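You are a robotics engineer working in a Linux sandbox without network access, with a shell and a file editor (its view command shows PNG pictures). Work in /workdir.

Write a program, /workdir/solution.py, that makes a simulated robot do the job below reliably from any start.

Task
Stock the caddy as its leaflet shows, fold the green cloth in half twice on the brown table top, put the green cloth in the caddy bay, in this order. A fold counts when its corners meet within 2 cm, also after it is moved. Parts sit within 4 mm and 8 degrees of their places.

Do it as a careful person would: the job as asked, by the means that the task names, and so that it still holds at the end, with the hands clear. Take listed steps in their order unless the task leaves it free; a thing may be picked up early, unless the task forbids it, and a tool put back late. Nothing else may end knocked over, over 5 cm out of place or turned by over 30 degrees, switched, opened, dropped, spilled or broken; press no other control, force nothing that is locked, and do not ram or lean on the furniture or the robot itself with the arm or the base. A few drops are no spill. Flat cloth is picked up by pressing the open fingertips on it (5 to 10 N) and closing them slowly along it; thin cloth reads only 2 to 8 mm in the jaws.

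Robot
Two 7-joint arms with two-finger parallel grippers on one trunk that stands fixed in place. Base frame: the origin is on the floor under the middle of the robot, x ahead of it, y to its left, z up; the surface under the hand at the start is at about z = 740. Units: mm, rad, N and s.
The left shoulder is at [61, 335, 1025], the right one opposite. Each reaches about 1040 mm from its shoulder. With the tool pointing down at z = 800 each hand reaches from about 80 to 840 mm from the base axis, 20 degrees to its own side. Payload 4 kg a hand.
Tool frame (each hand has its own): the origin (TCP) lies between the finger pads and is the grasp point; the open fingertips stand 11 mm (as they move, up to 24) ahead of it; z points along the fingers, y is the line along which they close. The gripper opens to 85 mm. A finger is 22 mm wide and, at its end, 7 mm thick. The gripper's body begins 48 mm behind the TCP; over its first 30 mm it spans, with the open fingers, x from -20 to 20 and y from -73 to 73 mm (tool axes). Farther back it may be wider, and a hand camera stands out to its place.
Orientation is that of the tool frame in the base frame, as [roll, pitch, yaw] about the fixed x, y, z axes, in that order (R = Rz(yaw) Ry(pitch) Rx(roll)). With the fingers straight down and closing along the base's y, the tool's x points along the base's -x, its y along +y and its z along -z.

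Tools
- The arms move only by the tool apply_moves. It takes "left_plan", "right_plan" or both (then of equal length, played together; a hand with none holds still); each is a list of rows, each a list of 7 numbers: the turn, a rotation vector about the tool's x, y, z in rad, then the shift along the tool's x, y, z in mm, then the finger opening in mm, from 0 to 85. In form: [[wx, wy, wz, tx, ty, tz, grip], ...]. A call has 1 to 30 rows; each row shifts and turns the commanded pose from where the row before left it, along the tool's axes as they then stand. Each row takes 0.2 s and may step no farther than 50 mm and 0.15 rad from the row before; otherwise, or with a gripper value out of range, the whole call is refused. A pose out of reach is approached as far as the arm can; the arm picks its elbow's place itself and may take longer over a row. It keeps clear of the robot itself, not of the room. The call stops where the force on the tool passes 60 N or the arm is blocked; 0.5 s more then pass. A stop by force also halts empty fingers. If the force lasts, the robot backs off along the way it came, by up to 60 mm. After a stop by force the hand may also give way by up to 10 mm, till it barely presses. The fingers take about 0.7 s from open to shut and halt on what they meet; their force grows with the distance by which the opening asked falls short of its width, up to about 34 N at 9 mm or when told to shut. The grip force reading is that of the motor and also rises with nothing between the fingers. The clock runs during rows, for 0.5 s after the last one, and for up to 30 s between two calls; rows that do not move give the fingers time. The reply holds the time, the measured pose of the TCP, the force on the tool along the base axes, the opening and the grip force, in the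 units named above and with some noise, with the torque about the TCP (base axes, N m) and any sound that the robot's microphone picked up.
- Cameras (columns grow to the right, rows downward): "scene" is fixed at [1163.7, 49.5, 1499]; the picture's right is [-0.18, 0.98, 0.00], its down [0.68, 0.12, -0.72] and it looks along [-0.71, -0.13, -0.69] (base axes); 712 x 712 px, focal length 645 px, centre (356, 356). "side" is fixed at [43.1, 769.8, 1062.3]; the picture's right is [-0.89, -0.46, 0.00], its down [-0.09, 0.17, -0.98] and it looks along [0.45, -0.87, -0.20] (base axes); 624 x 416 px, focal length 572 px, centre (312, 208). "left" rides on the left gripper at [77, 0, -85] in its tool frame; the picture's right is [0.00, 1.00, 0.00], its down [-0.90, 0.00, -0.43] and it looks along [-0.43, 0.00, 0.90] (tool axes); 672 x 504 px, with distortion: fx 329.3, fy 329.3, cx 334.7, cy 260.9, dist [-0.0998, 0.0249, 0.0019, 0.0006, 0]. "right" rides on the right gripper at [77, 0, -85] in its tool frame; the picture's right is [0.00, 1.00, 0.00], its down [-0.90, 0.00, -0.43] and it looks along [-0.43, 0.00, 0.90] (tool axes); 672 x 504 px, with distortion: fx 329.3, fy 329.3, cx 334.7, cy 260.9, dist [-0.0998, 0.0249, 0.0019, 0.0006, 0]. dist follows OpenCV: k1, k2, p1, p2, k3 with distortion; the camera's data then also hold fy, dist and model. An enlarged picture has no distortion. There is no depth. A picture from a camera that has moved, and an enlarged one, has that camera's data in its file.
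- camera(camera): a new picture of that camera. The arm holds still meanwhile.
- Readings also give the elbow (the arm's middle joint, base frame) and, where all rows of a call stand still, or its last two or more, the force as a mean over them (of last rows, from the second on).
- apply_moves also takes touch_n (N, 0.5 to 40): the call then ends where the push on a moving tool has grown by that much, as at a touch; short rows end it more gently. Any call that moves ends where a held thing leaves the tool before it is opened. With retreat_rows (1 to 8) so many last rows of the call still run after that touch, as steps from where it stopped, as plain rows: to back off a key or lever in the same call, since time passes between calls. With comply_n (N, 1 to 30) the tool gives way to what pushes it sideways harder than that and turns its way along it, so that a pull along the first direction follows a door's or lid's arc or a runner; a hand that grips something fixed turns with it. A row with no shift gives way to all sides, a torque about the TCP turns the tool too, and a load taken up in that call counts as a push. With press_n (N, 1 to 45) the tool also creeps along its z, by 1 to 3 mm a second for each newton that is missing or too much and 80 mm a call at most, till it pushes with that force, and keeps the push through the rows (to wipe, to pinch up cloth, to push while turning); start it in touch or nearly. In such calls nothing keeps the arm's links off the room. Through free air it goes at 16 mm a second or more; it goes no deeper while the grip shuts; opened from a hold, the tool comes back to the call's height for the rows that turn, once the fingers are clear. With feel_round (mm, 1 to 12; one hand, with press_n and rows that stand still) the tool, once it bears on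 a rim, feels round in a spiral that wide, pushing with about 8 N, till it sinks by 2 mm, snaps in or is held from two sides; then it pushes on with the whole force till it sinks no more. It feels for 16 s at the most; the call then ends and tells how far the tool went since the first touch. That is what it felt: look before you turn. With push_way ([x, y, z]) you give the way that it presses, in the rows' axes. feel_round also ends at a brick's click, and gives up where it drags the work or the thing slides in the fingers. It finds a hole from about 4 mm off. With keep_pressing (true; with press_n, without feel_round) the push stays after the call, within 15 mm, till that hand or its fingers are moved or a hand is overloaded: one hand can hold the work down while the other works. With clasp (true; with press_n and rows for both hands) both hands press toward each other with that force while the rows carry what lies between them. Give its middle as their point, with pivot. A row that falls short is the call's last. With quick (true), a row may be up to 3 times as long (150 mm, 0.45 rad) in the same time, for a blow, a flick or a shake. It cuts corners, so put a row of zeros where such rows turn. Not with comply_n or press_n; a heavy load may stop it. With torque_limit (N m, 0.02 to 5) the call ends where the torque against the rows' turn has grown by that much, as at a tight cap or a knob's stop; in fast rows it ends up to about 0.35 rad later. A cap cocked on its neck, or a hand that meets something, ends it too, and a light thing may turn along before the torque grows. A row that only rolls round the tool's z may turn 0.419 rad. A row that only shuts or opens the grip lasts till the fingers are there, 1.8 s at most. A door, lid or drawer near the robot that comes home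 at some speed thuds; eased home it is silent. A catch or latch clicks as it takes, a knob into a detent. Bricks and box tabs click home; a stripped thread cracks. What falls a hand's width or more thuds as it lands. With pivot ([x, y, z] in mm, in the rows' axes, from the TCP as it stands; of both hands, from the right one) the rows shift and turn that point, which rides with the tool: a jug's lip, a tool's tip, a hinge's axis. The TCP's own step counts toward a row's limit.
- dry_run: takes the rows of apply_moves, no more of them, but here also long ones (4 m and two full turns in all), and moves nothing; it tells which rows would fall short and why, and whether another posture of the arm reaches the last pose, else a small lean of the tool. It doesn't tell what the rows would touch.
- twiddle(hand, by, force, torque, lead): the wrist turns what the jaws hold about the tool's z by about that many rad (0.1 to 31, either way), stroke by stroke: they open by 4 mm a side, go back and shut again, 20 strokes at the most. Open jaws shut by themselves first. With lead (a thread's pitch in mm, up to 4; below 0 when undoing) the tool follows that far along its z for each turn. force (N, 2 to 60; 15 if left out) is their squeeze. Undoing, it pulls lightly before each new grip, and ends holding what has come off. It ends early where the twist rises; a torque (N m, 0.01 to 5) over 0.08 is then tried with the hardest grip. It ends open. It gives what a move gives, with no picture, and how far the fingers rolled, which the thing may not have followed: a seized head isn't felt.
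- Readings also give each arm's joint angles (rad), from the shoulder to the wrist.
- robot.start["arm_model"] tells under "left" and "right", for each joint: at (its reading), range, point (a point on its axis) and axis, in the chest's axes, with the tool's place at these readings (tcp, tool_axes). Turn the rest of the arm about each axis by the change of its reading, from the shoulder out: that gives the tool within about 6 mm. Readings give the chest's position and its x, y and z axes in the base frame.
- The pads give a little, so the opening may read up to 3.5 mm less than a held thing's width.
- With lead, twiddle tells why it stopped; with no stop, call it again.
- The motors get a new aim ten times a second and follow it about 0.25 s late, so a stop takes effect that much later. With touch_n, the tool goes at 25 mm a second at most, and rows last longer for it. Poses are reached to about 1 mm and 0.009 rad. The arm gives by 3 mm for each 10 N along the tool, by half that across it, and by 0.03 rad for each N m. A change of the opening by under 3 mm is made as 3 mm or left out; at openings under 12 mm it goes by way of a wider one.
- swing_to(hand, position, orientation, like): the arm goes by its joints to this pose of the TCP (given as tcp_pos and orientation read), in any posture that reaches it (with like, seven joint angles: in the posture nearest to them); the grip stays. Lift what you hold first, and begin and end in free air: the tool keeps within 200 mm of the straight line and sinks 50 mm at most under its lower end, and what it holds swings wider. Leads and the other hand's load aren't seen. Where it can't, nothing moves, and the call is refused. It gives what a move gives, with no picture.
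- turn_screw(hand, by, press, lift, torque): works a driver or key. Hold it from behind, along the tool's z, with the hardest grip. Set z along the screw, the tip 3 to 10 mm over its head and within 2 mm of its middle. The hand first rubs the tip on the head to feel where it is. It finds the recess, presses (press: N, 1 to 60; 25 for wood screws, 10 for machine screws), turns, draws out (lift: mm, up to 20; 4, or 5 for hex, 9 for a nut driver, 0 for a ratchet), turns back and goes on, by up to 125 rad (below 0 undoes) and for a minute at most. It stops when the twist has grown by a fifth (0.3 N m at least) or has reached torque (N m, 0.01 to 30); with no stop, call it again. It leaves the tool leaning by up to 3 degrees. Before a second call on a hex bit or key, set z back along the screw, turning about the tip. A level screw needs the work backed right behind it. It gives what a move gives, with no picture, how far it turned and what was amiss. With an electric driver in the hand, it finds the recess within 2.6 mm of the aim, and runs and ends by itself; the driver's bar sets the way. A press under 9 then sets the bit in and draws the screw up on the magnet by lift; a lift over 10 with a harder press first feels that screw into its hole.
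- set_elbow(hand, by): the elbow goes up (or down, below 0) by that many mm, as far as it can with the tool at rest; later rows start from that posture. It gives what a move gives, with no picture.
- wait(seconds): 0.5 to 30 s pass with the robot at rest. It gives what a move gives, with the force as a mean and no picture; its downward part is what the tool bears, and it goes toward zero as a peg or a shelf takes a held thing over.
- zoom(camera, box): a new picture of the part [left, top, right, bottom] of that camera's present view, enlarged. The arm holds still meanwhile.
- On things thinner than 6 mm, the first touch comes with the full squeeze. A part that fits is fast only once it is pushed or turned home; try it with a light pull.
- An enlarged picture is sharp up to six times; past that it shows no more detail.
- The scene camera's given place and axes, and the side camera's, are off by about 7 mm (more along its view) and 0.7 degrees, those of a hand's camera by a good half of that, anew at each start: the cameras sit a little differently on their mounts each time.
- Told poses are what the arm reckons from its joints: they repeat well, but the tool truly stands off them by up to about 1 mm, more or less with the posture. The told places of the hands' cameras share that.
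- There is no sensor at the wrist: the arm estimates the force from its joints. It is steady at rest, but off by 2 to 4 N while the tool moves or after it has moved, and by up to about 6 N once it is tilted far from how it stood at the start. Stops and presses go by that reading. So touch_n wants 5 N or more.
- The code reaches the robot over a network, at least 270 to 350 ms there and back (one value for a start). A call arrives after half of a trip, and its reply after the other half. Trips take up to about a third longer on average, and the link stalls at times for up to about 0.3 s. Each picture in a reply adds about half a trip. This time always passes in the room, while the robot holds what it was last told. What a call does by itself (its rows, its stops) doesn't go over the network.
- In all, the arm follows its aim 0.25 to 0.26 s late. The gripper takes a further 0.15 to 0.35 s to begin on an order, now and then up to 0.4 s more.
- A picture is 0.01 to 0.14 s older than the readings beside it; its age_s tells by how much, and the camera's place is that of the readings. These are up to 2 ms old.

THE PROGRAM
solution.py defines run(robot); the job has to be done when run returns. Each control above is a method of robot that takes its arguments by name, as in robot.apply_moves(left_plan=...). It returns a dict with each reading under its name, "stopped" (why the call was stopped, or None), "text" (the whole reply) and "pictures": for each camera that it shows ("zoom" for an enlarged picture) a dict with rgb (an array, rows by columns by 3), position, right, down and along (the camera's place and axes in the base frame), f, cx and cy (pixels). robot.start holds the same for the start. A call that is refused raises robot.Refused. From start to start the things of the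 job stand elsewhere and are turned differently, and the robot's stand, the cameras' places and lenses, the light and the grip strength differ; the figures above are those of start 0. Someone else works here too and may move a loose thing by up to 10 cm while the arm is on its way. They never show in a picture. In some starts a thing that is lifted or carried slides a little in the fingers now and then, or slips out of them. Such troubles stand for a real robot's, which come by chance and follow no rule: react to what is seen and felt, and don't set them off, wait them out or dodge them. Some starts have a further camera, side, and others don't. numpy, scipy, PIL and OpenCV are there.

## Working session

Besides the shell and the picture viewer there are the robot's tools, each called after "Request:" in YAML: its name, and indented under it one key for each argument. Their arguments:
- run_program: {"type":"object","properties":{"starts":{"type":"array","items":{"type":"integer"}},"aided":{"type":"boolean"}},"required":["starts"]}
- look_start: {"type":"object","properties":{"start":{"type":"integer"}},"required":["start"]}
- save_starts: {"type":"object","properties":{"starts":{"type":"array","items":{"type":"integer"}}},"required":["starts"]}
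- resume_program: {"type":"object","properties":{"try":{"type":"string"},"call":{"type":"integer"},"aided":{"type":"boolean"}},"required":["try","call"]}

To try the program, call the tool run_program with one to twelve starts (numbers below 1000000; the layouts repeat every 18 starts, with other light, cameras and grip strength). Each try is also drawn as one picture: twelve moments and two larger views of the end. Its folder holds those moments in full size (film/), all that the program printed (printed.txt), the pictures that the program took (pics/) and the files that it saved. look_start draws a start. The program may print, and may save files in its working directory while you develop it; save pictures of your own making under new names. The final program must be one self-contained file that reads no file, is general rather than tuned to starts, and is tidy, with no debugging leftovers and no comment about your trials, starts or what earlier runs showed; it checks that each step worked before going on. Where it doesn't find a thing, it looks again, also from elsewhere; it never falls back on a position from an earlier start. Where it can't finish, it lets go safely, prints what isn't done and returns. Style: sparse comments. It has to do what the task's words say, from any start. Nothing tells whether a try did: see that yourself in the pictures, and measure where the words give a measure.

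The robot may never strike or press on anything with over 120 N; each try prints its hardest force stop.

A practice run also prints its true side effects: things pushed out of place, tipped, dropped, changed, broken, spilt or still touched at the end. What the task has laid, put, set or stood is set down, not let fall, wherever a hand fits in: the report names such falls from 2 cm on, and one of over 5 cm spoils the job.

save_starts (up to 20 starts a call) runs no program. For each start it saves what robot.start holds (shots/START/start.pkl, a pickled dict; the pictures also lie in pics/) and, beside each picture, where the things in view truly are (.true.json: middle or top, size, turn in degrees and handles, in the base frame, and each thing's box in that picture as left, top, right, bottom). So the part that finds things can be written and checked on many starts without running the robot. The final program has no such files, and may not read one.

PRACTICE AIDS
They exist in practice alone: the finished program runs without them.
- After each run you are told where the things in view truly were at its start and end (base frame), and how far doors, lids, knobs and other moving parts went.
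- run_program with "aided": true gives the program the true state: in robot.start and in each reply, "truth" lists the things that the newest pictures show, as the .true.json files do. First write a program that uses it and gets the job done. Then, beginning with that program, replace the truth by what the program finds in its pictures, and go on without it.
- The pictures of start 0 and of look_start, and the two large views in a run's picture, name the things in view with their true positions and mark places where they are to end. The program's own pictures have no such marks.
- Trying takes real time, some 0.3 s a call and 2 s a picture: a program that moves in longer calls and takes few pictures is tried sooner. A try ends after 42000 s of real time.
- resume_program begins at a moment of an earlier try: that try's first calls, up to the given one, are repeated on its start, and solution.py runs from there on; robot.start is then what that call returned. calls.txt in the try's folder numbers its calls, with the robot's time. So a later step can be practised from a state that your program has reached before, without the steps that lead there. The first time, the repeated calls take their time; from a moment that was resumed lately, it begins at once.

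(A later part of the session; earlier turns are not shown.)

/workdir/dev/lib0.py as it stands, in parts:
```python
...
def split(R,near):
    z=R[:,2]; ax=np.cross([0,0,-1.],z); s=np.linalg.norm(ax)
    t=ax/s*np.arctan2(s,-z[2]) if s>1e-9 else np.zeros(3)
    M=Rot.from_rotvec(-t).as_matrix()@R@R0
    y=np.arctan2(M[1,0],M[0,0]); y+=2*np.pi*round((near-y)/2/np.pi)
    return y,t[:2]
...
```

```bash
cd /workdir; cat src/g_fold.py
```

```text
# ---------------------------------------------------------------- folding

def edgewise(turn, pitch, skew, roll=0):
    """Axes of a hand that points along `turn` and down by `pitch`, with one finger over the other."""
    return (rotation(turn * Z) @ rotation(pitch * Y) @ rotation(-roll * X) @ rotation(skew * Z)
            @ rotation(-np.pi / 2 * Y) @ attitude(-np.pi / 2))


class Folding:
    """Folds the cloth with its free edges toward the table's front edge, where a finger gets under all layers.

    `away` and `left` are the table's axes; `origin` lies on the front edge, in line with the caddy's left side."""
    SLANT, INSET = 0.17, 40
    # The second fold: share of the way, height, the left hand's lean and the right hand's roll.
    ARC = ((0.05, 27, -0.05, 0.25), (0.225, 82, 0, 0.9), (0.425, 118, 0, 1.5), (0.575, 118, 0.24, 2),
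           (0.8, 75, 0.48, 2.6), (0.96, 27, 0.6, 3), (1, 14, 0.6, np.pi))

    def __init__(self, rig, stocking):
        self.rig, self.stocking = rig, stocking
        self.origin, self.away, self.left, self.turn, self.place = None, X, Y, 0.0, None

    def point(self, away, left, z):
        return at(self.origin + away * self.away + left * self.left, z)

    def own(self, points):
        return (points - self.origin) @ rotation(self.turn * Z)

    def note_edge(self, point, normal):
        self.away, self.left, self.turn = normal, np.cross(Z, normal), angle_of(normal)
        corners = [self.stocking.caddy.point(*np.multiply(Caddy.HALF, s), 0) for s in product((-1, 1), repeat=2)]
        self.origin = at(point, 0) + self.left * max((corner - point) @ self.left for corner in corners)

    def find(self, height):
        """Brings the left camera over the cloth and gives its picture."""
        arm = self.rig.left
        places = [at((600, y), TABLE) for y in (150, 400, -100)]
        if self.place is None:
            self.place = spot_cloth(self.rig.fixed_views())
        if arm.grip < 85:
            arm.go(dict(grip=85))
        for _ in range(6):
            place = places[0] if self.place is None else self.place
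            view = arm.look_at(place, self.turn + np.pi, height)
            self.place = spot_cloth([view])
            if self.place is None:
                places.append(places.pop(0))
            elif dist(self.place, place) < 45:
                return view
        raise Failed('the cloth was not found')

    def survey(self):
        """Pictures of the flat cloth from three sides set the left camera's mount. Gives a Sheet and the corners."""
        arm, view = self.rig.left, self.find(470)
        sheet = Sheet(view, self.place)
        views = [arm.look_at(sheet.centre, sheet.turn() + k * np.pi / 2, 470) for k in (1, 3)]
        corners = calibrate_on_cloth([sheet] + [Sheet(v, self.place) for v in views], arm.mount)
        if corners is not None and AIDED(self.rig): note('cloth', (corners - true_corners(self.rig))[:, :2].ravel(), arm.mount * [1, 1, 1, 57, 57, 57])  #dev
        edge = front_edge([view, *views], self.place)
        if corners is None or edge is None:
            raise Mishap("the flat cloth and the table's edge could not be measured")
        self.note_edge(*edge)
        return Sheet(view, self.place), corners

    def measure(self, layers):
        """The folded cloth's outline and corners, once it is seen to have the size that so many layers make."""
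        for height in (320, 360, 420):
            sheet = Sheet(self.find(height), self.place, TABLE + 4)
            corners = sheet.corners(self.turn)
            note('seen', layers, sheet.area, self.own(corners)[:, :2].ravel())  #dev
            if np.isfinite(corners).all() and 0.85 < sheet.area * layers / CLOTH.prod() < 1.25:
                return sheet, corners
        raise Failed(f'the cloth does not lie in {layers} even layers')

    def retried(self, step, tries=4):
        """Runs a step that takes hold of the cloth; after a mishap it lets go and begins it again."""
        for left_over in reversed(range(tries)):
            try:
                return step(left_over)
            except Mishap as mishap:
                note('MISHAP', mishap); self.rig.fixed_views()  #dev
                if not left_over:
                    raise
                self.rig.withdraw()

    def pinch(self, arms, opening, force, still=None):
        """Presses the open fingertips on the cloth and closes them along it; the finger toward `still` stays put."""
        self.rig.play({arm: [[0] * 6 + [opening]] * 3 for arm in arms}, press_n=force)
        widths = [*np.linspace(opening, 12, int((opening - 12) / 6) + 2), 0]
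        plans = {}
        for arm in arms:
            side = 0 if still is None else np.sign(arm.axes[:, 1] @ still)
            plans[arm] = [[0, 0, 0, 0, side * (a - b) / 2, tip_reach(a) - tip_reach(b) - 0.01, b]
                          for a, b in zip(widths, widths[1:])] + [[0] * 7] * 3
        self.rig.play(plans, press_n=force)
        for a in arms: note('pinch', a.name, a.position, 'F', a.read('contact_force'), 'w', a.width, a.read('finger_force'))  #dev
        self.rig.play({arm: [[0, 0, 0, 0, 0, -force, 0]] for arm in arms})

    def check_held(self, arms):
        if min(arm.width for arm in arms) < 1.2:
            raise Mishap('the cloth is not in the jaws')

    def slide(self, start, turn, end, end_turn, layers):
        """Presses the left hand's open fingertips on the cloth and slides it over the table."""
        arm = self.rig.left
        arm.fly(at(start, 830), turn + np.pi, grip=85)
        arm.go(dict(tip=at(start, 760)), dict(tip=at(start, TABLE + layers + 0.5)), step=20)
        self.rig.play({arm: [[0] * 6 + [85]] * 3}, press_n=5)
        note('  slide', end - start, 'z', arm.position[2], arm.read('contact_force'))  #dev
        arm.go(dict(to=at(end, arm.position[2]), yaw=end_turn + np.pi), step=6, turn=0.03, rest=2, press_n=5)
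        note('  slid', arm.position - end, arm.read('contact_force'))  #dev
        self.rig.play({arm: [[0, 0, 0, 0, 0, -8, 85]]})
        arm.go(dict(by=60 * Z), step=20)

    def bring_near(self):
        """Draws the flat cloth toward the robot if it lies far out, which also pulls out rucks. Gives the survey."""
        sheet, corners = self.survey()
        spot = (2 * corners[0] + corners[3]) / 3 + 35 * self.away
        room = self.own(spot)[0] - 60
        if room < 25 or self.rig.right.reaches(at(corners[:2].mean(0) + 40 * self.left, 800), -np.pi / 2):
            return sheet, corners
        self.slide(spot, self.turn, spot - room * self.away, self.turn, 1)
        gaps(self.rig, 'drawn')  #dev
        self.place = self.place - room * self.away
        return self.survey()

    def take_middle(self, _):
        """Both hands pinch the middle line. Gives their poses for laying it down, and where the strip will lie."""
        rig, left, right = self.rig, self.rig.left, self.rig.right
        sheet, corners = self.bring_near()
        across, sides = unit(corners[2:].mean(0) - corners[:2].mean(0)), {left: 1, right: -1}
        middle = corners.mean(0)
        grips = {arm: sheet.edge(middle, s * across) - 32 * s * across for arm, s in sides.items()}
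        crease, half = self.point(137, 250 - 137 * self.SLANT, 0), dist(*grips.values()) / 2
        turn = self.turn - self.SLANT
        inward, along = heading(turn), heading(turn + np.pi / 2)
        out = next((out for out in np.arange(0, 0.6, 0.1)
                    if right.reaches(at(grips[right], 800), -np.pi / 2, -out * across)
                    and right.reaches(at(crease - half * along, 800), -np.pi / 2, 0.25 * inward - out * along)), 0.6)
        outs = {left: 0, right: out}
        note('plan', out, crease)  #dev
        for arm in sides:
            lean = -outs[arm] * across
            arm.fly(arm.pulled_in(at(grips[arm], 860) + 100 * lean, lean), angle_of(-across), lean, grip=40)
        if not all(sheet.unmoved(arm.look(), grips[arm], 170) for arm in sides):
            raise Mishap('the cloth is not where it was')
        rig.go({arm: [dict(tip=at(grips[arm], z + 11 * outs[arm])) for z in (770, 745)] for arm in sides})
        self.pinch(sides, 40, 7)
        self.check_held(sides)
        rig.go({arm: [dict(by=28 * Z)] for arm in sides}, step=25)
        self.check_held(sides)
        path = ((215, 900), (215, 890), (170, 868), (135, 852), (66, 793), (0, 744))
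        return {arm: [dict(tip=at(crease - short * inward + s * (half - 11 * outs[arm]) * along, z),
                           yaw=turn - np.pi / 2, lean=0.25 * inward - outs[arm] * along) for short, z in path]
                for arm, s in sides.items()}, crease - 76 * inward

    def first_fold(self):
        """Lifts the middle line till the halves hang together, and lays them down, drawing away from the robot."""
        rig = self.rig
        rig.right.park()
        paths, self.place = self.retried(self.take_middle)
        rig.go(paths, step=20)
        rig.go({arm: [dict(grip=25)] for arm in paths})
        inward = heading(self.turn - self.SLANT)
        rig.go({arm: [dict(by=35 * Z + 12 * inward), dict(by=60 * Z - 25 * inward)] for arm in paths}, step=35)
        gaps(rig, 'fold1')  #dev
        rig.right.park()
        self.measure(2)

    def bring_out(self, layers, inset, slant, least, most):
        """Slides the folded cloth till its near edge stands out over the table's by `least` to `most`.

        This is measured `inset` from its left end (below 0: from its right). Gives the outline, corners and point."""
        for _ in range(6):
            sheet, corners = self.measure(layers)
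            askew = wrap(sheet.turn() - self.turn + slant, np.pi / 2)
            turn = self.turn - slant + askew
            inward, along = heading(turn), heading(turn + np.pi / 2)
            point = sheet.edge(corners[3 if inset > 0 else 0] + 40 * inward - inset * along, -inward)
            overhang = -self.own(point)[0]
            note('  overhang', round(overhang, 1), round(askew, 2))  #dev
            if least < overhang < most and abs(askew) < 0.13:
                return sheet, corners, point
            lever = max(46, overhang + 20) * inward - np.sign(inset) * 41 * along
            shift = (overhang - (least + most) / 2) * self.away
            self.slide(point + lever, turn, point + shift + rotation(-askew * Z) @ lever, turn - askew, layers)
            gaps(self.rig, 'pushed')  #dev
            self.place = self.place + shift
        raise Failed("the cloth could not be slid over the table's edge")

    def clamp(self, sheet, point, turn, skew):
        """The right hand scoops up the edge that stands out here and shuts on it.

        Gives the fingertips' place, and the hand's picture of that edge from before."""
        arm, side = self.rig.right, self.own(point)[1]
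        axes = edgewise(turn, 0.45, skew)
        tip = self.point(-1.5 - 11 * abs(axes[:, 0] @ self.away), side, 745.5)

        def lower_finger(back, z, pitch, grip):
            up = rotation(turn * Z) @ rotation(pitch * Y) @ Z
            return dict(tip=at(tip - back * self.away, z) + grip / 2 * up, axes=edgewise(turn, pitch, skew), grip=grip)

        arm.fly(arm.pulled_in(at(tip - 30 * self.away, CRUISE + 30)), turn - np.pi / 2, grip=85)
        view = arm.look()
        if not sheet.unmoved(view, point, 110):
            raise Mishap('the cloth is not where it was')
        arm.go(lower_finger(50, 765, 0.85, 85), lower_finger(43, 704, 0.58, 85))
        arm.go(lower_finger(8, 704, 0.45, 85), step=12)
        arm.look()  #dev
        # The finger keeps off the table's lip until it has risen past it.
        arm.go(lower_finger(7, 714, 0.45, 85), lower_finger(3, 720, 0.45, 85),
               *[lower_finger(2, 743 - 0.45 * max(grip - 30, 0), 0.45, grip) for grip in range(78, 11, -6)],
               dict(tip=tip, grip=0), rest=5)
        note('  jaws', arm.width, arm.read('finger_force'), arm.read('contact_force'), arm.position + 24 * arm.axes[:, 2] - tip, AIDED(self.rig) and self.own(true_corners(self.rig))[:, :2].ravel(), self.own(tip))  #dev
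        gaps(self.rig, 'clamped'); arm.look()  #dev
        self.check_held([arm])
        return tip, view

    def take_end(self, _):
        """The right hand clamps the strip's two right corners, the left pinches that end.

        Gives the strip's corners, and the hands' way across for given corners of its left end."""
        left, right, inset = self.rig.left, self.rig.right, 41
        sheet, corners, point = self.bring_out(2, -24, self.SLANT, 12, 38)
        across = unit(corners[2] - corners[1])
        inward = np.cross(across, Z)
        turn, skew = angle_of(inward), -0.42 if corners[3][1] < 230 else -0.55
        crease = sheet.edge(corners[0] + 60 * across + 20 * inward, inward)
        held = sheet.edge(crease - 20 * inward + 100 * across, -across) + inset * across
        start = held - (inset + 21) / 2 * across
        left.fly(at(start + 40 * inward + 240 * across, 930), turn + np.pi, grip=inset + 21)
        tip, view = self.clamp(sheet, point, turn, skew)
        # The right corners droop over the table's edge, so their place is reckoned from the crease and the sides.
        close, inner = Sheet(view, self.place, TABLE + 4), corners[1] - 80 * inward + 40 * across
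        end = np.mean([close.edge(inner + k * inward, -across) for k in range(-30, 31, 15)], 0)
        corner = (close.edge(inner, inward) @ inward - 150) * inward + ((end + corners[3]) @ across / 2 - 186) * across
        left.go(dict(to=at(start, 830)), dict(tip=at(start, 749), lean=-0.04 * across))
        note('PLAN', across[:2].tolist(), corner[:2].tolist(), held[:2].tolist(), tip[:2].tolist(), start[:2].tolist(), corners[:, :2].round(1).tolist())  #dev
        self.pinch([left], inset + 21, 10, across)
        self.check_held([left, right])
        self.place = corners[3] + 76 * inward - 91 * across

        def paths(far, near):
            swing = rotation(angle_of(far - near) * Z - angle_of(corners[2] - corners[3]) * Z)
            # The pinch has gathered some of the cloth, which comes out again as it is let go.
            mirrored = [p - corner - 2 * ((p - corner) @ across) * across + extra
                        for p, extra in ((held, 24.5 * across), (tip, -0.5 * across - 2.5 * inward))]
            shifts = [near + swing @ offset - p for p, offset in zip((held, tip), mirrored)]
            note('GOAL', (held + shifts[0])[:2].tolist(), (tip + shifts[1])[:2].tolist(), far[:2].tolist(), near[:2].tolist())  #dev
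            return {left: [dict(tip=at(held + share * shifts[0], 743 + z), lean=lean * across)
                           for share, z, lean, _ in self.ARC],
                    right: [dict(tip=at(tip + share * shifts[1], 745 + 1.12 * z),
                                 axes=edgewise(turn, 0.45 + 0.2 * np.sin(roll), skew, roll))
                            for share, z, _, roll in self.ARC]}

        return corners, paths

    def second_fold(self):
        """Turns the strip's right end over onto its left end."""
        rig, left, right = self.rig, self.rig.left, self.rig.right
        corners, paths = self.retried(self.take_end)
        turn, side = angle_of(corners[2] - corners[1]) - np.pi / 2, corners[2:]
        across = heading(turn + np.pi / 2)
        rig.go({arm: path[:4] for arm, path in paths(*side).items()}, step=20)
        # Pinching and lifting drag the lower half along a little: aim at where it lies now.
        seen = Sheet(left.look(masked=False), side.mean(0), TABLE + 4, 125).corners(self.turn)[2:]
        gaps(rig, 'arc3'); note('  seen', seen - side, dist(*seen) - dist(*side))  #dev
        if abs(dist(*seen) - dist(*side)) < 8 and dist(seen[1], side[1]) < 60:
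            side = seen
        rig.go({arm: path[4:] for arm, path in paths(*side).items()}, step=20)
        gaps(rig, 'down')  #dev
        left.go(dict(grip=20))
        left.go(dict(by=35 * across + 15 * Z), dict(by=10 * across + 100 * Z), step=15)
        right.go(dict(grip=16, by=2 * Z), rest=2)
        right.go(dict(by=10 * across - 32 * heading(turn) + 12 * Z), step=10)
        gaps(rig, 'fold2'); right.look()  #dev
        up = self.point(-10, 70 - self.origin[1], 880)
        right.go(dict(by=60 * Z),
                 *[dict(tip=up, axes=edgewise(turn, 1.35 - 0.17 * k, 0, 0.7 * k)) for k in (3, 2, 1, 0)])
        right.park()
        self.measure(4)

    def take_pile(self, left_over):
        """The right hand clamps all four layers near the corners. Gives the fingertips' place and the hand's skew."""
        arm, more = self.rig.right, 3 * (left_over < 3)
        sheet, _, point = self.bring_out(4, self.INSET, 0, 22.5 + more, 32.5 + more)
        self.rig.left.park()
        skew = np.arcsin(max(point[1] - 170, self.stocking.caddy.bay[0] - self.INSET - 570, 0) / 334)
        tip, _ = self.clamp(sheet, point, self.turn, skew)
        # Four layers read about 4 mm, a little less in a harder grip.
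        if left_over and not 4.5 - arm.read('finger_force') / 40 < arm.width < 7.5:
            raise Mishap('the four layers are not flat in the jaws')
        return tip, skew

    def stow(self):
        """Lets the pile hang from its free edges, turns it along the bay, and draws it in over the right wall."""
        arm, length, high = self.rig.right, 127, 252 - 0.75 * self.INSET
        rig = self.rig  #dev
        tip, skew = self.retried(self.take_pile)
        side = self.own(tip)[1]
        flap(rig, 'clamp')  #dev

        def hold(tip, tilt, turn):
            return dict(tip=tip, axes=edgewise(turn, np.pi / 2 - tilt, skew))

        def over_bay(left, z, tilt, share):
            caddy = self.stocking.caddy
            along = wrap(caddy.pose[2], np.pi)
            place = caddy.bay + rotation(along * Z) @ [share * (81 - self.INSET), left, z]
            return hold(place, tilt, along - np.pi / 2)

        arm.go(*[hold(self.point(0.9 * length * (1 - np.cos(a)), side, 746 + (length + 5) * np.sin(a)),
                      min(1.65 - a, 1.1), self.turn) for a in np.linspace(0.2, 1.5, 6)], step=20)
        start, entry = self.point(0.85 * length, side, Caddy.FLOOR + high), over_bay(170, high, 0.1, 0.3)
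        arm.go(hold(start + 0.1 * (entry['tip'] - start), 0.1, self.turn), step=20, rest=3)
        gaps(rig, 'hung'); flap(rig, 'hung')  #dev
        arm.go(entry, step=25, turn=0.1, rest=3)
        arm.go(over_bay(-122, high, 0.1, -0.3), step=25, rest=3)
        self.check_held([arm])
        self.stocking.follow([arm.look()])
        gaps(rig, 'over'); flap(rig, 'over'); peek(rig, self.stocking.caddy.bay + 100 * Z, 190)  #dev
        # Drawn in on a diagonal, the pile spreads to its full width.
        path = ((-122, high, 0.1, -0.3), (-122, 160, 0.1, -0.3), (-90, 125, 0.25, -0.3), (-50, 95, 0.45, -0.2),
                (0, 63, 0.55, 0.2), (50, 32, 0.55, 0.75), (length - 84, 14, 0.55, 1.25))
        arm.go(*[over_bay(*p) for p in path], step=15)
        gaps(rig, 'laid'); flap(rig, 'laid'); note('  force', arm.read('contact_force')); peek(rig, self.stocking.caddy.bay + 100 * Z, 190)  #dev
        arm.go(dict(grip=22), rest=2)
        arm.go(dict(by=-35 * arm.axes[:, 2]), dict(by=10 * Y + 70 * Z), step=12)
        gaps(rig, 'bay')  #dev
        arm.go(dict(grip=85))
        self.check_stowed()

    def check_stowed(self):
        caddy = self.stocking.caddy
        sheet = Sheet(self.rig.right.look_at(caddy.bay, np.pi, 320), caddy.bay, Caddy.FLOOR + 8)
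        own = caddy.own(sheet.points) - caddy.own(caddy.bay)
        inside = (abs(own[:, :2]) < np.add([(Caddy.BAY[1] - Caddy.BAY[0]) / 2, Caddy.BAY[2]], 5)).all(1).mean()
        note('inbay', sheet.area, round(inside, 3), own.min(0), own.max(0))  #dev
        if inside < 0.95 or not 0.7 < 4 * sheet.area / CLOTH.prod() < 1.25:
            raise Failed('the cloth does not lie neatly in the bay')
```

```bash
cd /workdir; cat src/h_main.py; cat dev/r058.txt; cat dev/final.sh; ls runs | tail -15
```

```text
def run(robot):
    rig = Rig(robot)
    stocking = Stocking(rig)
    folding = Folding(rig, stocking)
    steps = {'find the caddy': stocking.survey,
             **{f'seat the {part.name}': partial(stocking.stock, part) for part in stocking.parts},
             'fold the cloth once': folding.first_fold, 'fold it again': folding.second_fold,
             'lay it in the bay': folding.stow}
    for number, step in enumerate(steps.values()):
        note('STEP', list(steps)[number], 't', rig.reading['time_s'], 'wall', round(time.time() - T0))  #dev
        try:
            step()
        except Exception as failure:
            import traceback; note('ERR', repr(failure), traceback.format_exc()); rig.fixed_views()  #dev
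            print(f'Stopped, because {failure}. Not done: {", ".join(list(steps)[number:])}.')
            break
    try:
        rig.withdraw()
    except Failed as failure:
        print(f'The hands could not be parked, because {failure}.')
534 587 -319 -94 463 -251 767 459 -316 800 456 -371 779 720 -246 748 710 -253 752 712 -253 747 707 -253 748
535 600 -366 -93 477 -300 767 472 -366 800 470 -422 779 738 -295 749 728 -300 752 735 -303 747 730 -302 749
536 668 -266 -90 540 -206 767 539 -272 800 539 -328 779 804 -192 749 793 -194 752 800 -194 747 794 -193 748
537 568 -256 90 696 -316 767 696 -250 800 696 -195 779 623 -173 747 617 -182 752 620 -184 747 614 -186 749
538 568 -298 -94 445 -230 767 440 -296 800 436 -352 779 703 -228 749 695 -233 752 696 -235 747 691 -236 749
539 545 -367 -89 417 -309 767 419 -375 800 418 -432 779 673 -284 748 666 -291 752 666 -292 747 662 -293 748
540 570 -309 -90 442 -250 767 443 -316 800 444 -372 779 697 -230 747 689 -237 752 692 -236 747 684 -237 749
541 617 -213 -86 485 -162 767 491 -229 800 494 -285 779 741 -130 750 734 -138 752 738 -136 747 737 -136 749
542 559 -338 87 682 -405 767 687 -339 800 690 -282 779 623 -261 748 614 -267 751 617 -268 747 610 -268 748
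543 586 -272 98 720 -313 767 711 -249 800 704 -193 779 633 -182 747 628 -191 753 631 -192 747 627 -194 748
544 513 -364 -91 387 -303 767 385 -368 800 384 -425 779 640 -282 749 634 -291 752 637 -291 747 632 -292 749
545 610 -221 -94 487 -153 767 482 -219 800 478 -275 779 744 -149 747 736 -156 754 737 -159 747 734 -160 749
#!/bin/bash
cd /workdir; OUT=${1:-solution.py}
cat src/[a-y]_*.py | grep -v '#dev$' | sed 's/except Mishap as mishap:/except Mishap:/' | python3 -c "
import re,sys
s=re.sub(r'\n{4,}','\n\n\n',sys.stdin.read()); s=re.sub(r'\n+(# -{20,})',r'\n\n\n\1',s); compile(s,'s','exec'); sys.stdout.write(s.rstrip()+'\n')" > $OUT; wc -l $OUT
057_start531
057_start532
057_start533
058_start534
058_start535
058_start536
058_start537
058_start538
058_start539
058_start540
058_start541
058_start542
058_start543
058_start544
058_start545
```

```bash
cd /workdir; ls runs/058_start541 runs/058_start541/pics | head -80; cat dev/t122.py; sed -n 1,200p src/d_sheet.py
```

```text
runs/058_start541:
calls.txt
film
film.png
pics
printed.txt
solution.py

runs/058_start541/pics:
000_left.json
000_left.png
000_right.json
000_right.png
000_scene.json
000_scene.png
000_side.json
000_side.png
006_right.json
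006_right.png
008_right.json
008_right.png
011_right.json
011_right.png
014_right.json
014_right.png
016_right.json
016_right.png
021_right.json
021_right.png
024_right.json
024_right.png
030_right.json
030_right.png
032_right.json
032_right.png
035_right.json
035_right.png
040_right.json
040_right.png
043_right.json
043_right.png
049_right.json
049_right.png
052_right.json
052_right.png
054_right.json
054_right.png
059_right.json
059_right.png
062_right.json
062_right.png
068_right.json
068_right.png
071_scene.json
071_scene.png
072_side.json
072_side.png
074_left.json
074_left.png
077_left.json
077_left.png
080_left.json
080_left.png
090_left.json
090_left.png
093_left.json
093_left.png
095_left.json
095_left.png
099_left.json
099_left.png
100_right.json
100_right.png
117_left.json
117_left.png
119_left.json
119_left.png
122_right.json
122_right.png
133_left.json
import sys; sys.path.insert(0,'dev')
from data import *
g=src(); g['note']=lambda *a:None; globals().update(g)
AL={498:14,499:11,500:13,501:10,502:16,503:10,504:13,505:19,506:8,507:7,508:14,509:10,510:13,511:11,512:14,513:10,514:10,515:10,516:10,517:11,518:11,519:12,520:9,521:8,534:7,535:13,536:15,537:6,538:7,539:11,540:10,541:15,542:11,543:9,544:12,545:6}
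rows=[]
for r in sorted(sum((glob.glob(f'runs/{a}_*') for a in sys.argv[1:]),[])):
    n=int(r[-3:]); mount=np.zeros(6); flat=[]; strip=None
    for f in sorted(glob.glob(r+'/pics/*left.png'))[1:]:
        v=View(load(f),mount,85); p=spot_cloth([v])
        if p is None or v.told[2]<1030: continue
        try: s=Sheet(v,p)
        except Exception: continue
        k=round(np.log2(305*365/s.area))
        if k==0 and v.told[2]>1180: flat.append((v,p,f))
        if k==1: strip=(v,p,f)
    groups=[flat[-3:]]
    if len(flat)>=6:
        i=[i for i in range(1,len(flat)) if int(os.path.basename(flat[i][2])[:3])-int(os.path.basename(flat[i-1][2])[:3])>6]
        if i: groups=[flat[i[0]-3:i[0]]]+groups
    for G in groups:
        C=calibrate_on_cloth([Sheet(v,p) for v,p,_ in G],mount)
    s=Sheet(strip[0],strip[1],744); K=s.corners(0)
    sides=np.linalg.norm(C-np.roll(C,-1,0),axis=1); ss=np.linalg.norm(K-np.roll(K,-1,0),axis=1)
    a=unit(K[2]-K[1]); skew=(K[1]+K[2]-K[0]-K[3])@a/2
    print(n,'%2d'%(n%18),'gap',AL.get(n),'mount',(mount*[1,1,1,57,57,57]).round(1),'flat',sides.round(1),'strip',ss.round(1),'skew %.1f'%skew,flush=True)
    rows.append([n,AL.get(n,np.nan),*mount,*sides,*ss,skew])
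R=np.array(rows); np.save('dev/t122.npy',R); R=R[np.isfinite(R[:,1])]
print([round(np.corrcoef(R[:,1],R[:,k])[0,1],2) for k in range(2,R.shape[1])])
# ---------------------------------------------------------------- the cloth

CLOTH = np.array([305.0, 365.0])


def disc(radius):
    return cv2.getStructuringElement(cv2.MORPH_ELLIPSE, (2 * radius + 1,) * 2)


def largest(mask):
    """The mask's largest patch, without holes."""
    contours = cv2.findContours(mask.astype(np.uint8), cv2.RETR_EXTERNAL, cv2.CHAIN_APPROX_NONE)[0]
    patch = np.zeros(mask.shape, np.uint8)
    return cv2.drawContours(patch, [max(contours, key=cv2.contourArea)], -1, 1, -1) if contours else patch


def spot_cloth(views):
    """The middle of the green that the pictures show on the table, or None."""
    cells = grid((280, -600), (1000, 750), 4, TABLE)
    green = sum(v.sample(cells, v.tone('green')) * v.shows(cells) for v in views) > 0.5
    patch = cells[largest(cv2.morphologyEx(green.astype(np.uint8), cv2.MORPH_CLOSE, disc(2))) > 0]
    return patch.mean(0) if len(patch) > 300 else None


class Sheet:
    """The cloth's outline in one picture, laid on the height z: a point for each square millimetre."""

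    def __init__(self, view, around, z=TABLE + 1.5, span=380):
        cells = grid(around - span, around + span, 1, z)
        shown = view.shows(cells)
        green = (view.sample(cells, view.tone('green')) > 0.5) & shown
        green = largest(cv2.morphologyEx(cv2.morphologyEx(green.astype(np.uint8), cv2.MORPH_CLOSE, disc(5)),
                                         cv2.MORPH_OPEN, disc(2)))
        if green.sum() < 3000:
            raise Mishap('the cloth is not in view')
        # A pale stripe may run along the edge; it is less red than the table.
        red, near = view.sample(cells, view.hues[0]), cv2.dilate(green, disc(6)) > 0
        table = np.percentile(red[(cv2.dilate(green, disc(14)) > 0) & ~near & shown], 70)
        pale = (red < table - 0.17) & (view.sample(cells, view.hues[1]) < 0.05) & near & shown
        self.view, self.cells, self.mask = view, cells, largest(pale | (green > 0))
        self.points = cells[self.mask > 0]
        self.centre, self.area = self.points.mean(0), len(self.points)

    def edge(self, origin, way):
        """Where the line from the origin along `way` leaves the cloth."""
        offsets = self.points - origin
        along = (offsets @ way)[abs(offsets @ np.cross(Z, way)) < 8]
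        if len(along) < 200:
            raise Mishap('the cloth lies oddly')
        return origin + way * (np.sort(along)[-48:].mean() + 1.5)

    def unmoved(self, view, near, radius):
        """Whether a later picture shows the outline still in its place round that point."""
        close = (np.linalg.norm((self.cells - near)[..., :2], axis=-1) < radius) & view.shows(self.cells)
        green = view.sample(self.cells, view.tone('green'))
        inner, outer = (change(self.mask, disc(8)) != change(self.mask, disc(20)) for change in (cv2.erode, cv2.dilate))
        note('  unmoved', (inner & close).sum(), green[inner & close].mean(), green[outer & close].mean())  #dev
        return green[inner & close].sum() > 0.8 * (inner & close).sum() > 400 and green[outer & close].mean() < 0.1

    def turn(self):
        """The direction of the sides that run most nearly away from the robot."""
        return wrap(np.radians(cv2.minAreaRect(self.points[:, :2].astype(np.float32))[2]), np.pi / 2)

    def corners(self, turn):
        """Near right, far right, far left and near left; NaN for one that is hidden."""
        found = []
        for way in (heading(turn + np.pi / 4 * k) for k in (-3, -1, 1, 3)):
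            corner = self.points[np.argpartition(self.points @ way, -100)[-100:]].mean(0) + 6 * way
            found.append(corner if self.view.shows(corner + 9 * ring(8)).all() else np.full(3, np.nan))
        return np.array(found)


def sound_corners(corners):
    """The flat cloth's corners, with one that is hidden or rucked up rebuilt from the rest. None if they don't fit."""
    sides = np.roll(corners, -1, 0) - corners
    misfit = np.nan_to_num(abs(np.linalg.norm(sides, axis=1) - np.tile(CLOTH, 2)), nan=99)
    if np.all(misfit < 9):
        return corners
    loose = [k for k in range(4) if misfit[k - 3] < 9 and misfit[k - 2] < 9]
    if not loose:
        return None
    k, corners = min(loose, key=lambda k: abs(sides[k - 3] @ sides[k - 2])), corners.copy()
    corners[k] = corners[k - 1] + corners[k - 3] - corners[k - 2]
    return corners


def calibrate_on_cloth(sheets, mount):
    """Sets the camera's `mount` so that its pictures of the flat cloth agree. Gives the corners, or None."""
    turn = sheets[0].turn()
    rays = [s.view.local(s.corners(turn)) for s in sheets]

    def lifted(x):
        seen = np.array([s.view.lift(r, TABLE + 1.5, x) for s, r in zip(sheets, rays)])
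        return seen, np.nansum(seen, 0) / np.where(np.isfinite(seen).any(0), np.isfinite(seen).sum(0), np.nan)

    def misses(x):
        seen, corners = lifted(x)
        sides = np.linalg.norm(corners - np.roll(corners, -1, 0), axis=1) - np.tile(CLOTH, 2)
        return np.nan_to_num(np.r_[(seen - corners)[..., :2].ravel(), sides, x / MOUNT_SPREAD * 0.7])

    x = least_squares(misses, mount, loss='soft_l1', x_scale=MOUNT_SPREAD).x
    fit = least_squares(misses, x, loss='cauchy', x_scale=MOUNT_SPREAD)
    seen, corners = lifted(fit.x)
    if (np.linalg.norm(seen - corners, axis=-1) < 3).sum() < 8:
        return None
    mount[:] = fit.x
    return sound_corners(corners)


def front_edge(views, cloth):
    """The table's edge between the cloth and the robot, a line that all views show: a point on it, and its normal."""
    best = (0, None, None)
    for turn in np.arange(-0.12, 0.121, 0.006):
        cells = at(cloth, 0) + grid((-380, -200), (-100, 200), 1, TABLE)[:, ::5] @ rotation(turn * Z).T
        scores = []
        for view in views:
            shades, shown = view.sample(cells, view.shades), view.shows(cells)
            brown = (view.sample(cells, view.hues[0]) > 0.08)[4:] & shown[4:] & shown[:-4]
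            change = np.minimum(np.linalg.norm(shades[4:] - shades[:-4], axis=-1), 20)
            scores.append((change * brown).mean(1))
        score = np.prod(scores, 0)
        k = np.argmax(score)
        if score[k] > best[0]:
            near = slice(max(k - 4, 0), k + 5)
            best = (score[k], np.average(cells[2:-2, 40][near], 0, score[near]), heading(turn))
    note('  edge', round(best[0] ** (1 / 3), 1), best[1], best[2] * 57)  #dev
    return best[1:] if best[0] > 5 ** len(views) else None
```

```bash
cd /workdir; for s in 534 538 543 544; do echo == $s; wc -l runs/058_start$s/calls.txt; cut -c1-110 runs/058_start$s/calls.txt | head -100 | awk '{printf "%s | ", $0} END {print ""}' | cut -c1-3500; done
```

```text
== 534
132 runs/058_start534/calls.txt
1 11.6 s swing_to | 2 16.9 s swing_to | 3 18.6 s apply_moves | 4 19.0 s camera | 5 22.9 s apply_moves | 6 23.3 s camera | 7 27.3 s apply_moves | 8 27.6 s camera | 9 34.8 s apply_moves | 10 35.2 s camera | 11 36.8 s apply_moves | 12 37.1 s camera | 13 38.4 s apply_moves | 14 40.7 s apply_moves | 15 43.1 s apply_moves | 16 43.5 s camera | 17 47.0 s apply_moves | 18 47.4 s camera | 19 48.8 s apply_moves | 20 50.8 s apply_moves | 21 52.5 s apply_moves | 22 53.6 s apply_moves | 23 54.0 s camera | 24 57.8 s apply_moves | 25 58.1 s camera | 26 59.5 s apply_moves | 27 59.8 s camera | 28 61.2 s apply_moves | 29 64.0 s apply_moves | 30 66.5 s apply_moves | 31 66.9 s camera | 32 71.5 s apply_moves | 33 71.9 s camera | 34 73.3 s apply_moves | 35 77.0 s apply_moves | 36 78.5 s apply_moves | 37 79.7 s apply_moves | 38 80.1 s camera | 39 83.1 s apply_moves | 40 83.4 s camera | 41 85.0 s apply_moves | 42 85.3 s camera | 43 86.7 s apply_moves | 44 89.9 s apply_moves | 45 92.3 s apply_moves | 46 92.7 s camera | 47 97.1 s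 apply_moves | 48 97.5 s camera | 49 98.8 s apply_moves | 50 100.9 s apply_moves | 51 102.6 s apply_moves | 52 103.9 s apply_moves | 53 104.3 s camera | 54 108.0 s apply_moves | 55 108.4 s camera | 56 109.0 s camera | 57 113.0 s apply_moves | 58 113.4 s camera | 59 117.2 s apply_moves | 60 117.5 s camera | 61 123.6 s apply_moves | 62 124.0 s camera | 63 128.6 s apply_moves | 64 132.7 s apply_moves | 65 133.1 s camera | 66 133.9 s camera | 67 135.8 s apply_moves | 68 137.4 s apply_moves | 69 146.2 s apply_moves | 70 147.3 s apply_moves | 71 148.6 s apply_moves | 72 156.3 s apply_moves | 73 158.2 s apply_moves | 74 159.8 s apply_moves | 75 162.3 s apply_moves | 76 165.8 s apply_moves | 77 167.8 s apply_moves | 78 171.3 s apply_moves | 79 171.7 s camera | 80 173.8 s apply_moves | 81 174.1 s camera | 82 176.8 s apply_moves | 83 180.8 s apply_moves | 84 181.2 s camera | 85 184.8 s apply_moves | 86 186.2 s apply_moves | 87 191.1 s apply_moves | 88 193.9 s apply_moves | 89 195.3 s apply_moves | 90 198.8 s apply_moves | 91 199.9 s apply_moves | 92 204.5 s apply_moves | 93 204.9 s camera | 94 208.5 s apply_moves | 95 209.9 s apply_moves | 96 213.0 s apply_moves | 97 214.5 s apply_moves | 98 216.1 s apply_moves | 99 223.0 s apply_moves | 100 224.1 s apply_moves | 
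== 538
139 runs/058_start538/calls.txt
1 11.5 s swing_to | 2 16.7 s swing_to | 3 18.3 s apply_moves | 4 18.7 s camera | 5 22.5 s apply_moves | 6 22.9 s camera | 7 26.7 s apply_moves | 8 27.1 s camera | 9 30.4 s apply_moves | 10 30.8 s camera | 11 34.6 s apply_moves | 12 35.0 s camera | 13 38.8 s apply_moves | 14 39.1 s camera | 15 43.6 s apply_moves | 16 44.0 s camera | 17 45.4 s apply_moves | 18 45.8 s camera | 19 47.0 s apply_moves | 20 49.2 s apply_moves | 21 51.6 s apply_moves | 22 51.9 s camera | 23 55.4 s apply_moves | 24 55.8 s camera | 25 57.2 s apply_moves | 26 59.2 s apply_moves | 27 60.6 s apply_moves | 28 61.7 s apply_moves | 29 62.0 s camera | 30 69.3 s apply_moves | 31 69.6 s camera | 32 70.9 s apply_moves | 33 71.3 s camera | 34 72.5 s apply_moves | 35 75.1 s apply_moves | 36 77.2 s apply_moves | 37 77.5 s camera | 38 84.6 s apply_moves | 39 86.1 s apply_moves | 40 86.4 s camera | 41 87.7 s apply_moves | 42 91.3 s apply_moves | 43 92.7 s apply_moves | 44 94.0 s apply_moves | 45 94.3 s camera | 46 100.5 s apply_moves | 47 100.8 s camera | 48 102.3 s apply_moves | 49 102.6 s camera | 50 103.9 s apply_moves | 51 107.1 s apply_moves | 52 109.6 s apply_moves | 53 109.9 s camera | 54 114.5 s apply_moves | 55 114.9 s camera | 56 116.1 s apply_moves | 57 118.2 s apply_moves | 58 119.6 s apply_moves | 59 121.0 s apply_moves | 60 121.3 s camera | 61 125.0 s apply_moves | 62 125.3 s camera | 63 125.9 s camera | 64 129.7 s apply_moves | 65 130.0 s camera | 66 134.0 s apply_moves | 67 134.4 s camera | 68 140.4 s apply_moves | 69 140.8 s camera | 70 145.3 s apply_moves | 71 149.1 s apply_moves | 72 149.5 s camera | 73 150.2 s camera | 74 152.1 s apply_moves | 75 153.6 s apply_moves | 76 162.0 s apply_moves | 77 163.0 s apply_moves | 78 164.2 s apply_moves | 79 171.1 s apply_moves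 | 80 172.8 s apply_moves | 81 174.5 s apply_moves | 82 176.3 s apply_moves | 83 179.8 s apply_moves | 84 181.7 s apply_moves | 85 185.1 s apply_moves | 86 185.4 s camera | 87 187.4 s apply_moves | 88 187.7 s camera | 89 190.2 s apply_moves | 90 193.8 s apply_moves | 91 194.2 s camera | 92 197.3 s apply_moves | 93 198.8 s apply_moves | 94 203.7 s apply_moves | 95 206.5 s apply_moves | 96 207.9 s apply_moves | 97 211.3 s apply_moves | 98 212.4 s apply_moves | 99 217.0 s apply_moves | 100 217.3 s camera | 
== 543
151 runs/058_start543/calls.txt
1 11.7 s swing_to | 2 16.7 s swing_to | 3 18.3 s apply_moves | 4 18.6 s camera | 5 22.4 s apply_moves | 6 22.7 s camera | 7 26.6 s apply_moves | 8 26.9 s camera | 9 33.2 s apply_moves | 10 33.5 s camera | 11 35.5 s apply_moves | 12 35.9 s camera | 13 37.1 s apply_moves | 14 39.3 s apply_moves | 15 41.8 s apply_moves | 16 42.1 s camera | 17 47.7 s apply_moves | 18 48.0 s camera | 19 51.9 s apply_moves | 20 52.2 s camera | 21 53.6 s apply_moves | 22 55.7 s apply_moves | 23 57.1 s apply_moves | 24 59.1 s apply_moves | 25 59.4 s camera | 26 65.5 s apply_moves | 27 65.8 s camera | 28 67.7 s apply_moves | 29 68.0 s camera | 30 69.3 s apply_moves | 31 71.9 s apply_moves | 32 74.4 s apply_moves | 33 74.7 s camera | 34 80.5 s apply_moves | 35 80.8 s camera | 36 82.1 s apply_moves | 37 85.7 s apply_moves | 38 87.1 s apply_moves | 39 88.3 s apply_moves | 40 88.6 s camera | 41 93.6 s apply_moves | 42 93.9 s camera | 43 95.3 s apply_moves | 44 95.6 s camera | 45 96.9 s apply_moves | 46 100.1 s apply_moves | 47 102.2 s apply_moves | 48 102.5 s camera | 49 105.8 s apply_moves | 50 107.2 s apply_moves | 51 109.8 s apply_moves | 52 110.2 s camera | 53 114.0 s apply_moves | 54 114.3 s camera | 55 118.1 s apply_moves | 56 118.5 s camera | 57 121.8 s apply_moves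 | 58 122.1 s camera | 59 124.4 s apply_moves | 60 124.8 s camera | 61 126.0 s apply_moves | 62 129.3 s apply_moves | 63 132.0 s apply_moves | 64 132.3 s camera | 65 139.5 s apply_moves | 66 140.7 s apply_moves | 67 141.0 s camera | 68 142.2 s apply_moves | 69 144.2 s apply_moves | 70 145.7 s apply_moves | 71 146.9 s apply_moves | 72 147.2 s camera | 73 151.0 s apply_moves | 74 151.3 s camera | 75 151.9 s camera | 76 155.7 s apply_moves | 77 156.0 s camera | 78 160.2 s apply_moves | 79 160.6 s camera | 80 166.6 s apply_moves | 81 166.9 s camera | 82 171.7 s apply_moves | 83 175.5 s apply_moves | 84 175.8 s camera | 85 176.6 s camera | 86 178.3 s apply_moves | 87 179.8 s apply_moves | 88 189.6 s apply_moves | 89 190.7 s apply_moves | 90 191.9 s apply_moves | 91 198.9 s apply_moves | 92 199.9 s apply_moves | 93 201.5 s apply_moves | 94 203.1 s apply_moves | 95 206.7 s apply_moves | 96 208.6 s apply_moves | 97 212.0 s apply_moves | 98 212.2 s camera | 99 214.1 s apply_moves | 100 214.4 s camera | 
== 544
147 runs/058_start544/calls.txt
1 11.6 s swing_to | 2 16.8 s swing_to | 3 18.7 s apply_moves | 4 19.0 s camera | 5 22.9 s apply_moves | 6 23.4 s camera | 7 27.2 s apply_moves | 8 27.6 s camera | 9 32.5 s apply_moves | 10 33.0 s camera | 11 34.5 s apply_moves | 12 34.9 s camera | 13 36.2 s apply_moves | 14 38.4 s apply_moves | 15 41.0 s apply_moves | 16 41.4 s camera | 17 48.6 s apply_moves | 18 50.1 s apply_moves | 19 50.5 s camera | 20 51.7 s apply_moves | 21 53.8 s apply_moves | 22 55.2 s apply_moves | 23 56.2 s apply_moves | 24 56.5 s camera | 25 62.4 s apply_moves | 26 62.8 s camera | 27 65.0 s apply_moves | 28 65.3 s camera | 29 66.5 s apply_moves | 30 69.4 s apply_moves | 31 71.8 s apply_moves | 32 72.1 s camera | 33 77.8 s apply_moves | 34 78.2 s camera | 35 79.4 s apply_moves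 | 36 83.1 s apply_moves | 37 84.5 s apply_moves | 38 85.8 s apply_moves | 39 86.3 s camera | 40 89.3 s apply_moves | 41 89.7 s camera | 42 91.3 s apply_moves | 43 91.7 s camera | 44 93.0 s apply_moves | 45 96.4 s apply_moves | 46 98.3 s apply_moves | 47 98.7 s camera | 48 103.1 s apply_moves | 49 103.5 s camera | 50 104.8 s apply_moves | 51 106.9 s apply_moves | 52 108.3 s apply_moves | 53 109.5 s apply_moves | 54 109.9 s camera | 55 113.8 s apply_moves | 56 114.1 s camera | 57 114.6 s camera | 58 118.7 s apply_moves | 59 119.0 s camera | 60 123.1 s apply_moves | 61 123.5 s camera | 62 129.6 s apply_moves | 63 130.0 s camera | 64 134.3 s apply_moves | 65 138.0 s apply_moves | 66 138.4 s camera | 67 139.1 s camera | 68 141.1 s apply_moves | 69 142.6 s apply_moves | 70 157.0 s apply_moves | 71 158.1 s apply_moves | 72 159.3 s apply_moves | 73 166.2 s apply_moves | 74 168.1 s apply_moves | 75 169.6 s apply_moves | 76 171.2 s apply_moves | 77 174.7 s apply_moves | 78 176.8 s apply_moves | 79 180.2 s apply_moves | 80 180.6 s camera | 81 182.5 s apply_moves | 82 182.8 s camera | 83 185.9 s apply_moves | 84 187.6 s apply_moves | 85 189.3 s apply_moves | 86 191.4 s apply_moves | 87 196.0 s apply_moves | 88 199.8 s apply_moves | 89 200.2 s camera | 90 203.1 s apply_moves | 91 204.8 s apply_moves | 92 206.4 s apply_moves | 93 208.6 s apply_moves | 94 213.2 s apply_moves | 95 216.9 s apply_moves | 96 217.2 s camera | 97 219.8 s apply_moves | 98 223.3 s apply_moves | 99 223.7 s camera | 100 227.3 s apply_moves | 
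```

```bash
cd /workdir; cat > dev/mont.py <<'EOF'
import sys, cv2, numpy as np, glob
out=sys.argv[1]; cols=int(sys.argv[2]); w=int(sys.argv[3]); ims=[]
for f in sys.argv[4:]:
    for g in sorted(glob.glob(f)):
        im=cv2.imread(g); h=int(w*0.75); im=cv2.resize(im,(w,h),interpolation=cv2.INTER_AREA)
        cv2.putText(im,g.split('/')[1][-3:]+' '+g.split('/')[-1][:-4],(4,16),0,0.55,(0,255,255),2); ims.append(im)
while len(ims)%cols: ims.append(np.zeros_like(ims[0]))
cv2.imwrite(out,np.vstack([np.hstack(ims[i:i+cols]) for i in range(0,len(ims),cols)]))
EOF
python3 dev/mont.py dev/a.png 4 400 'runs/058_start543/pics/04[2-9]_right.png' 'runs/058_start543/pics/05*_right.png' 'runs/058_start543/pics/06*_right.png' 'runs/058_start543/pics/07*_right.png'
python3 dev/mont.py dev/b.png 4 450 'runs/058_start541/pics/07[4-9]_left.png' 'runs/058_start541/pics/0[89]*_left.png' 'runs/058_start541/pics/1*_left.png'  'runs/058_start541/pics/1*_right.png'
```

```text
(no output)
```

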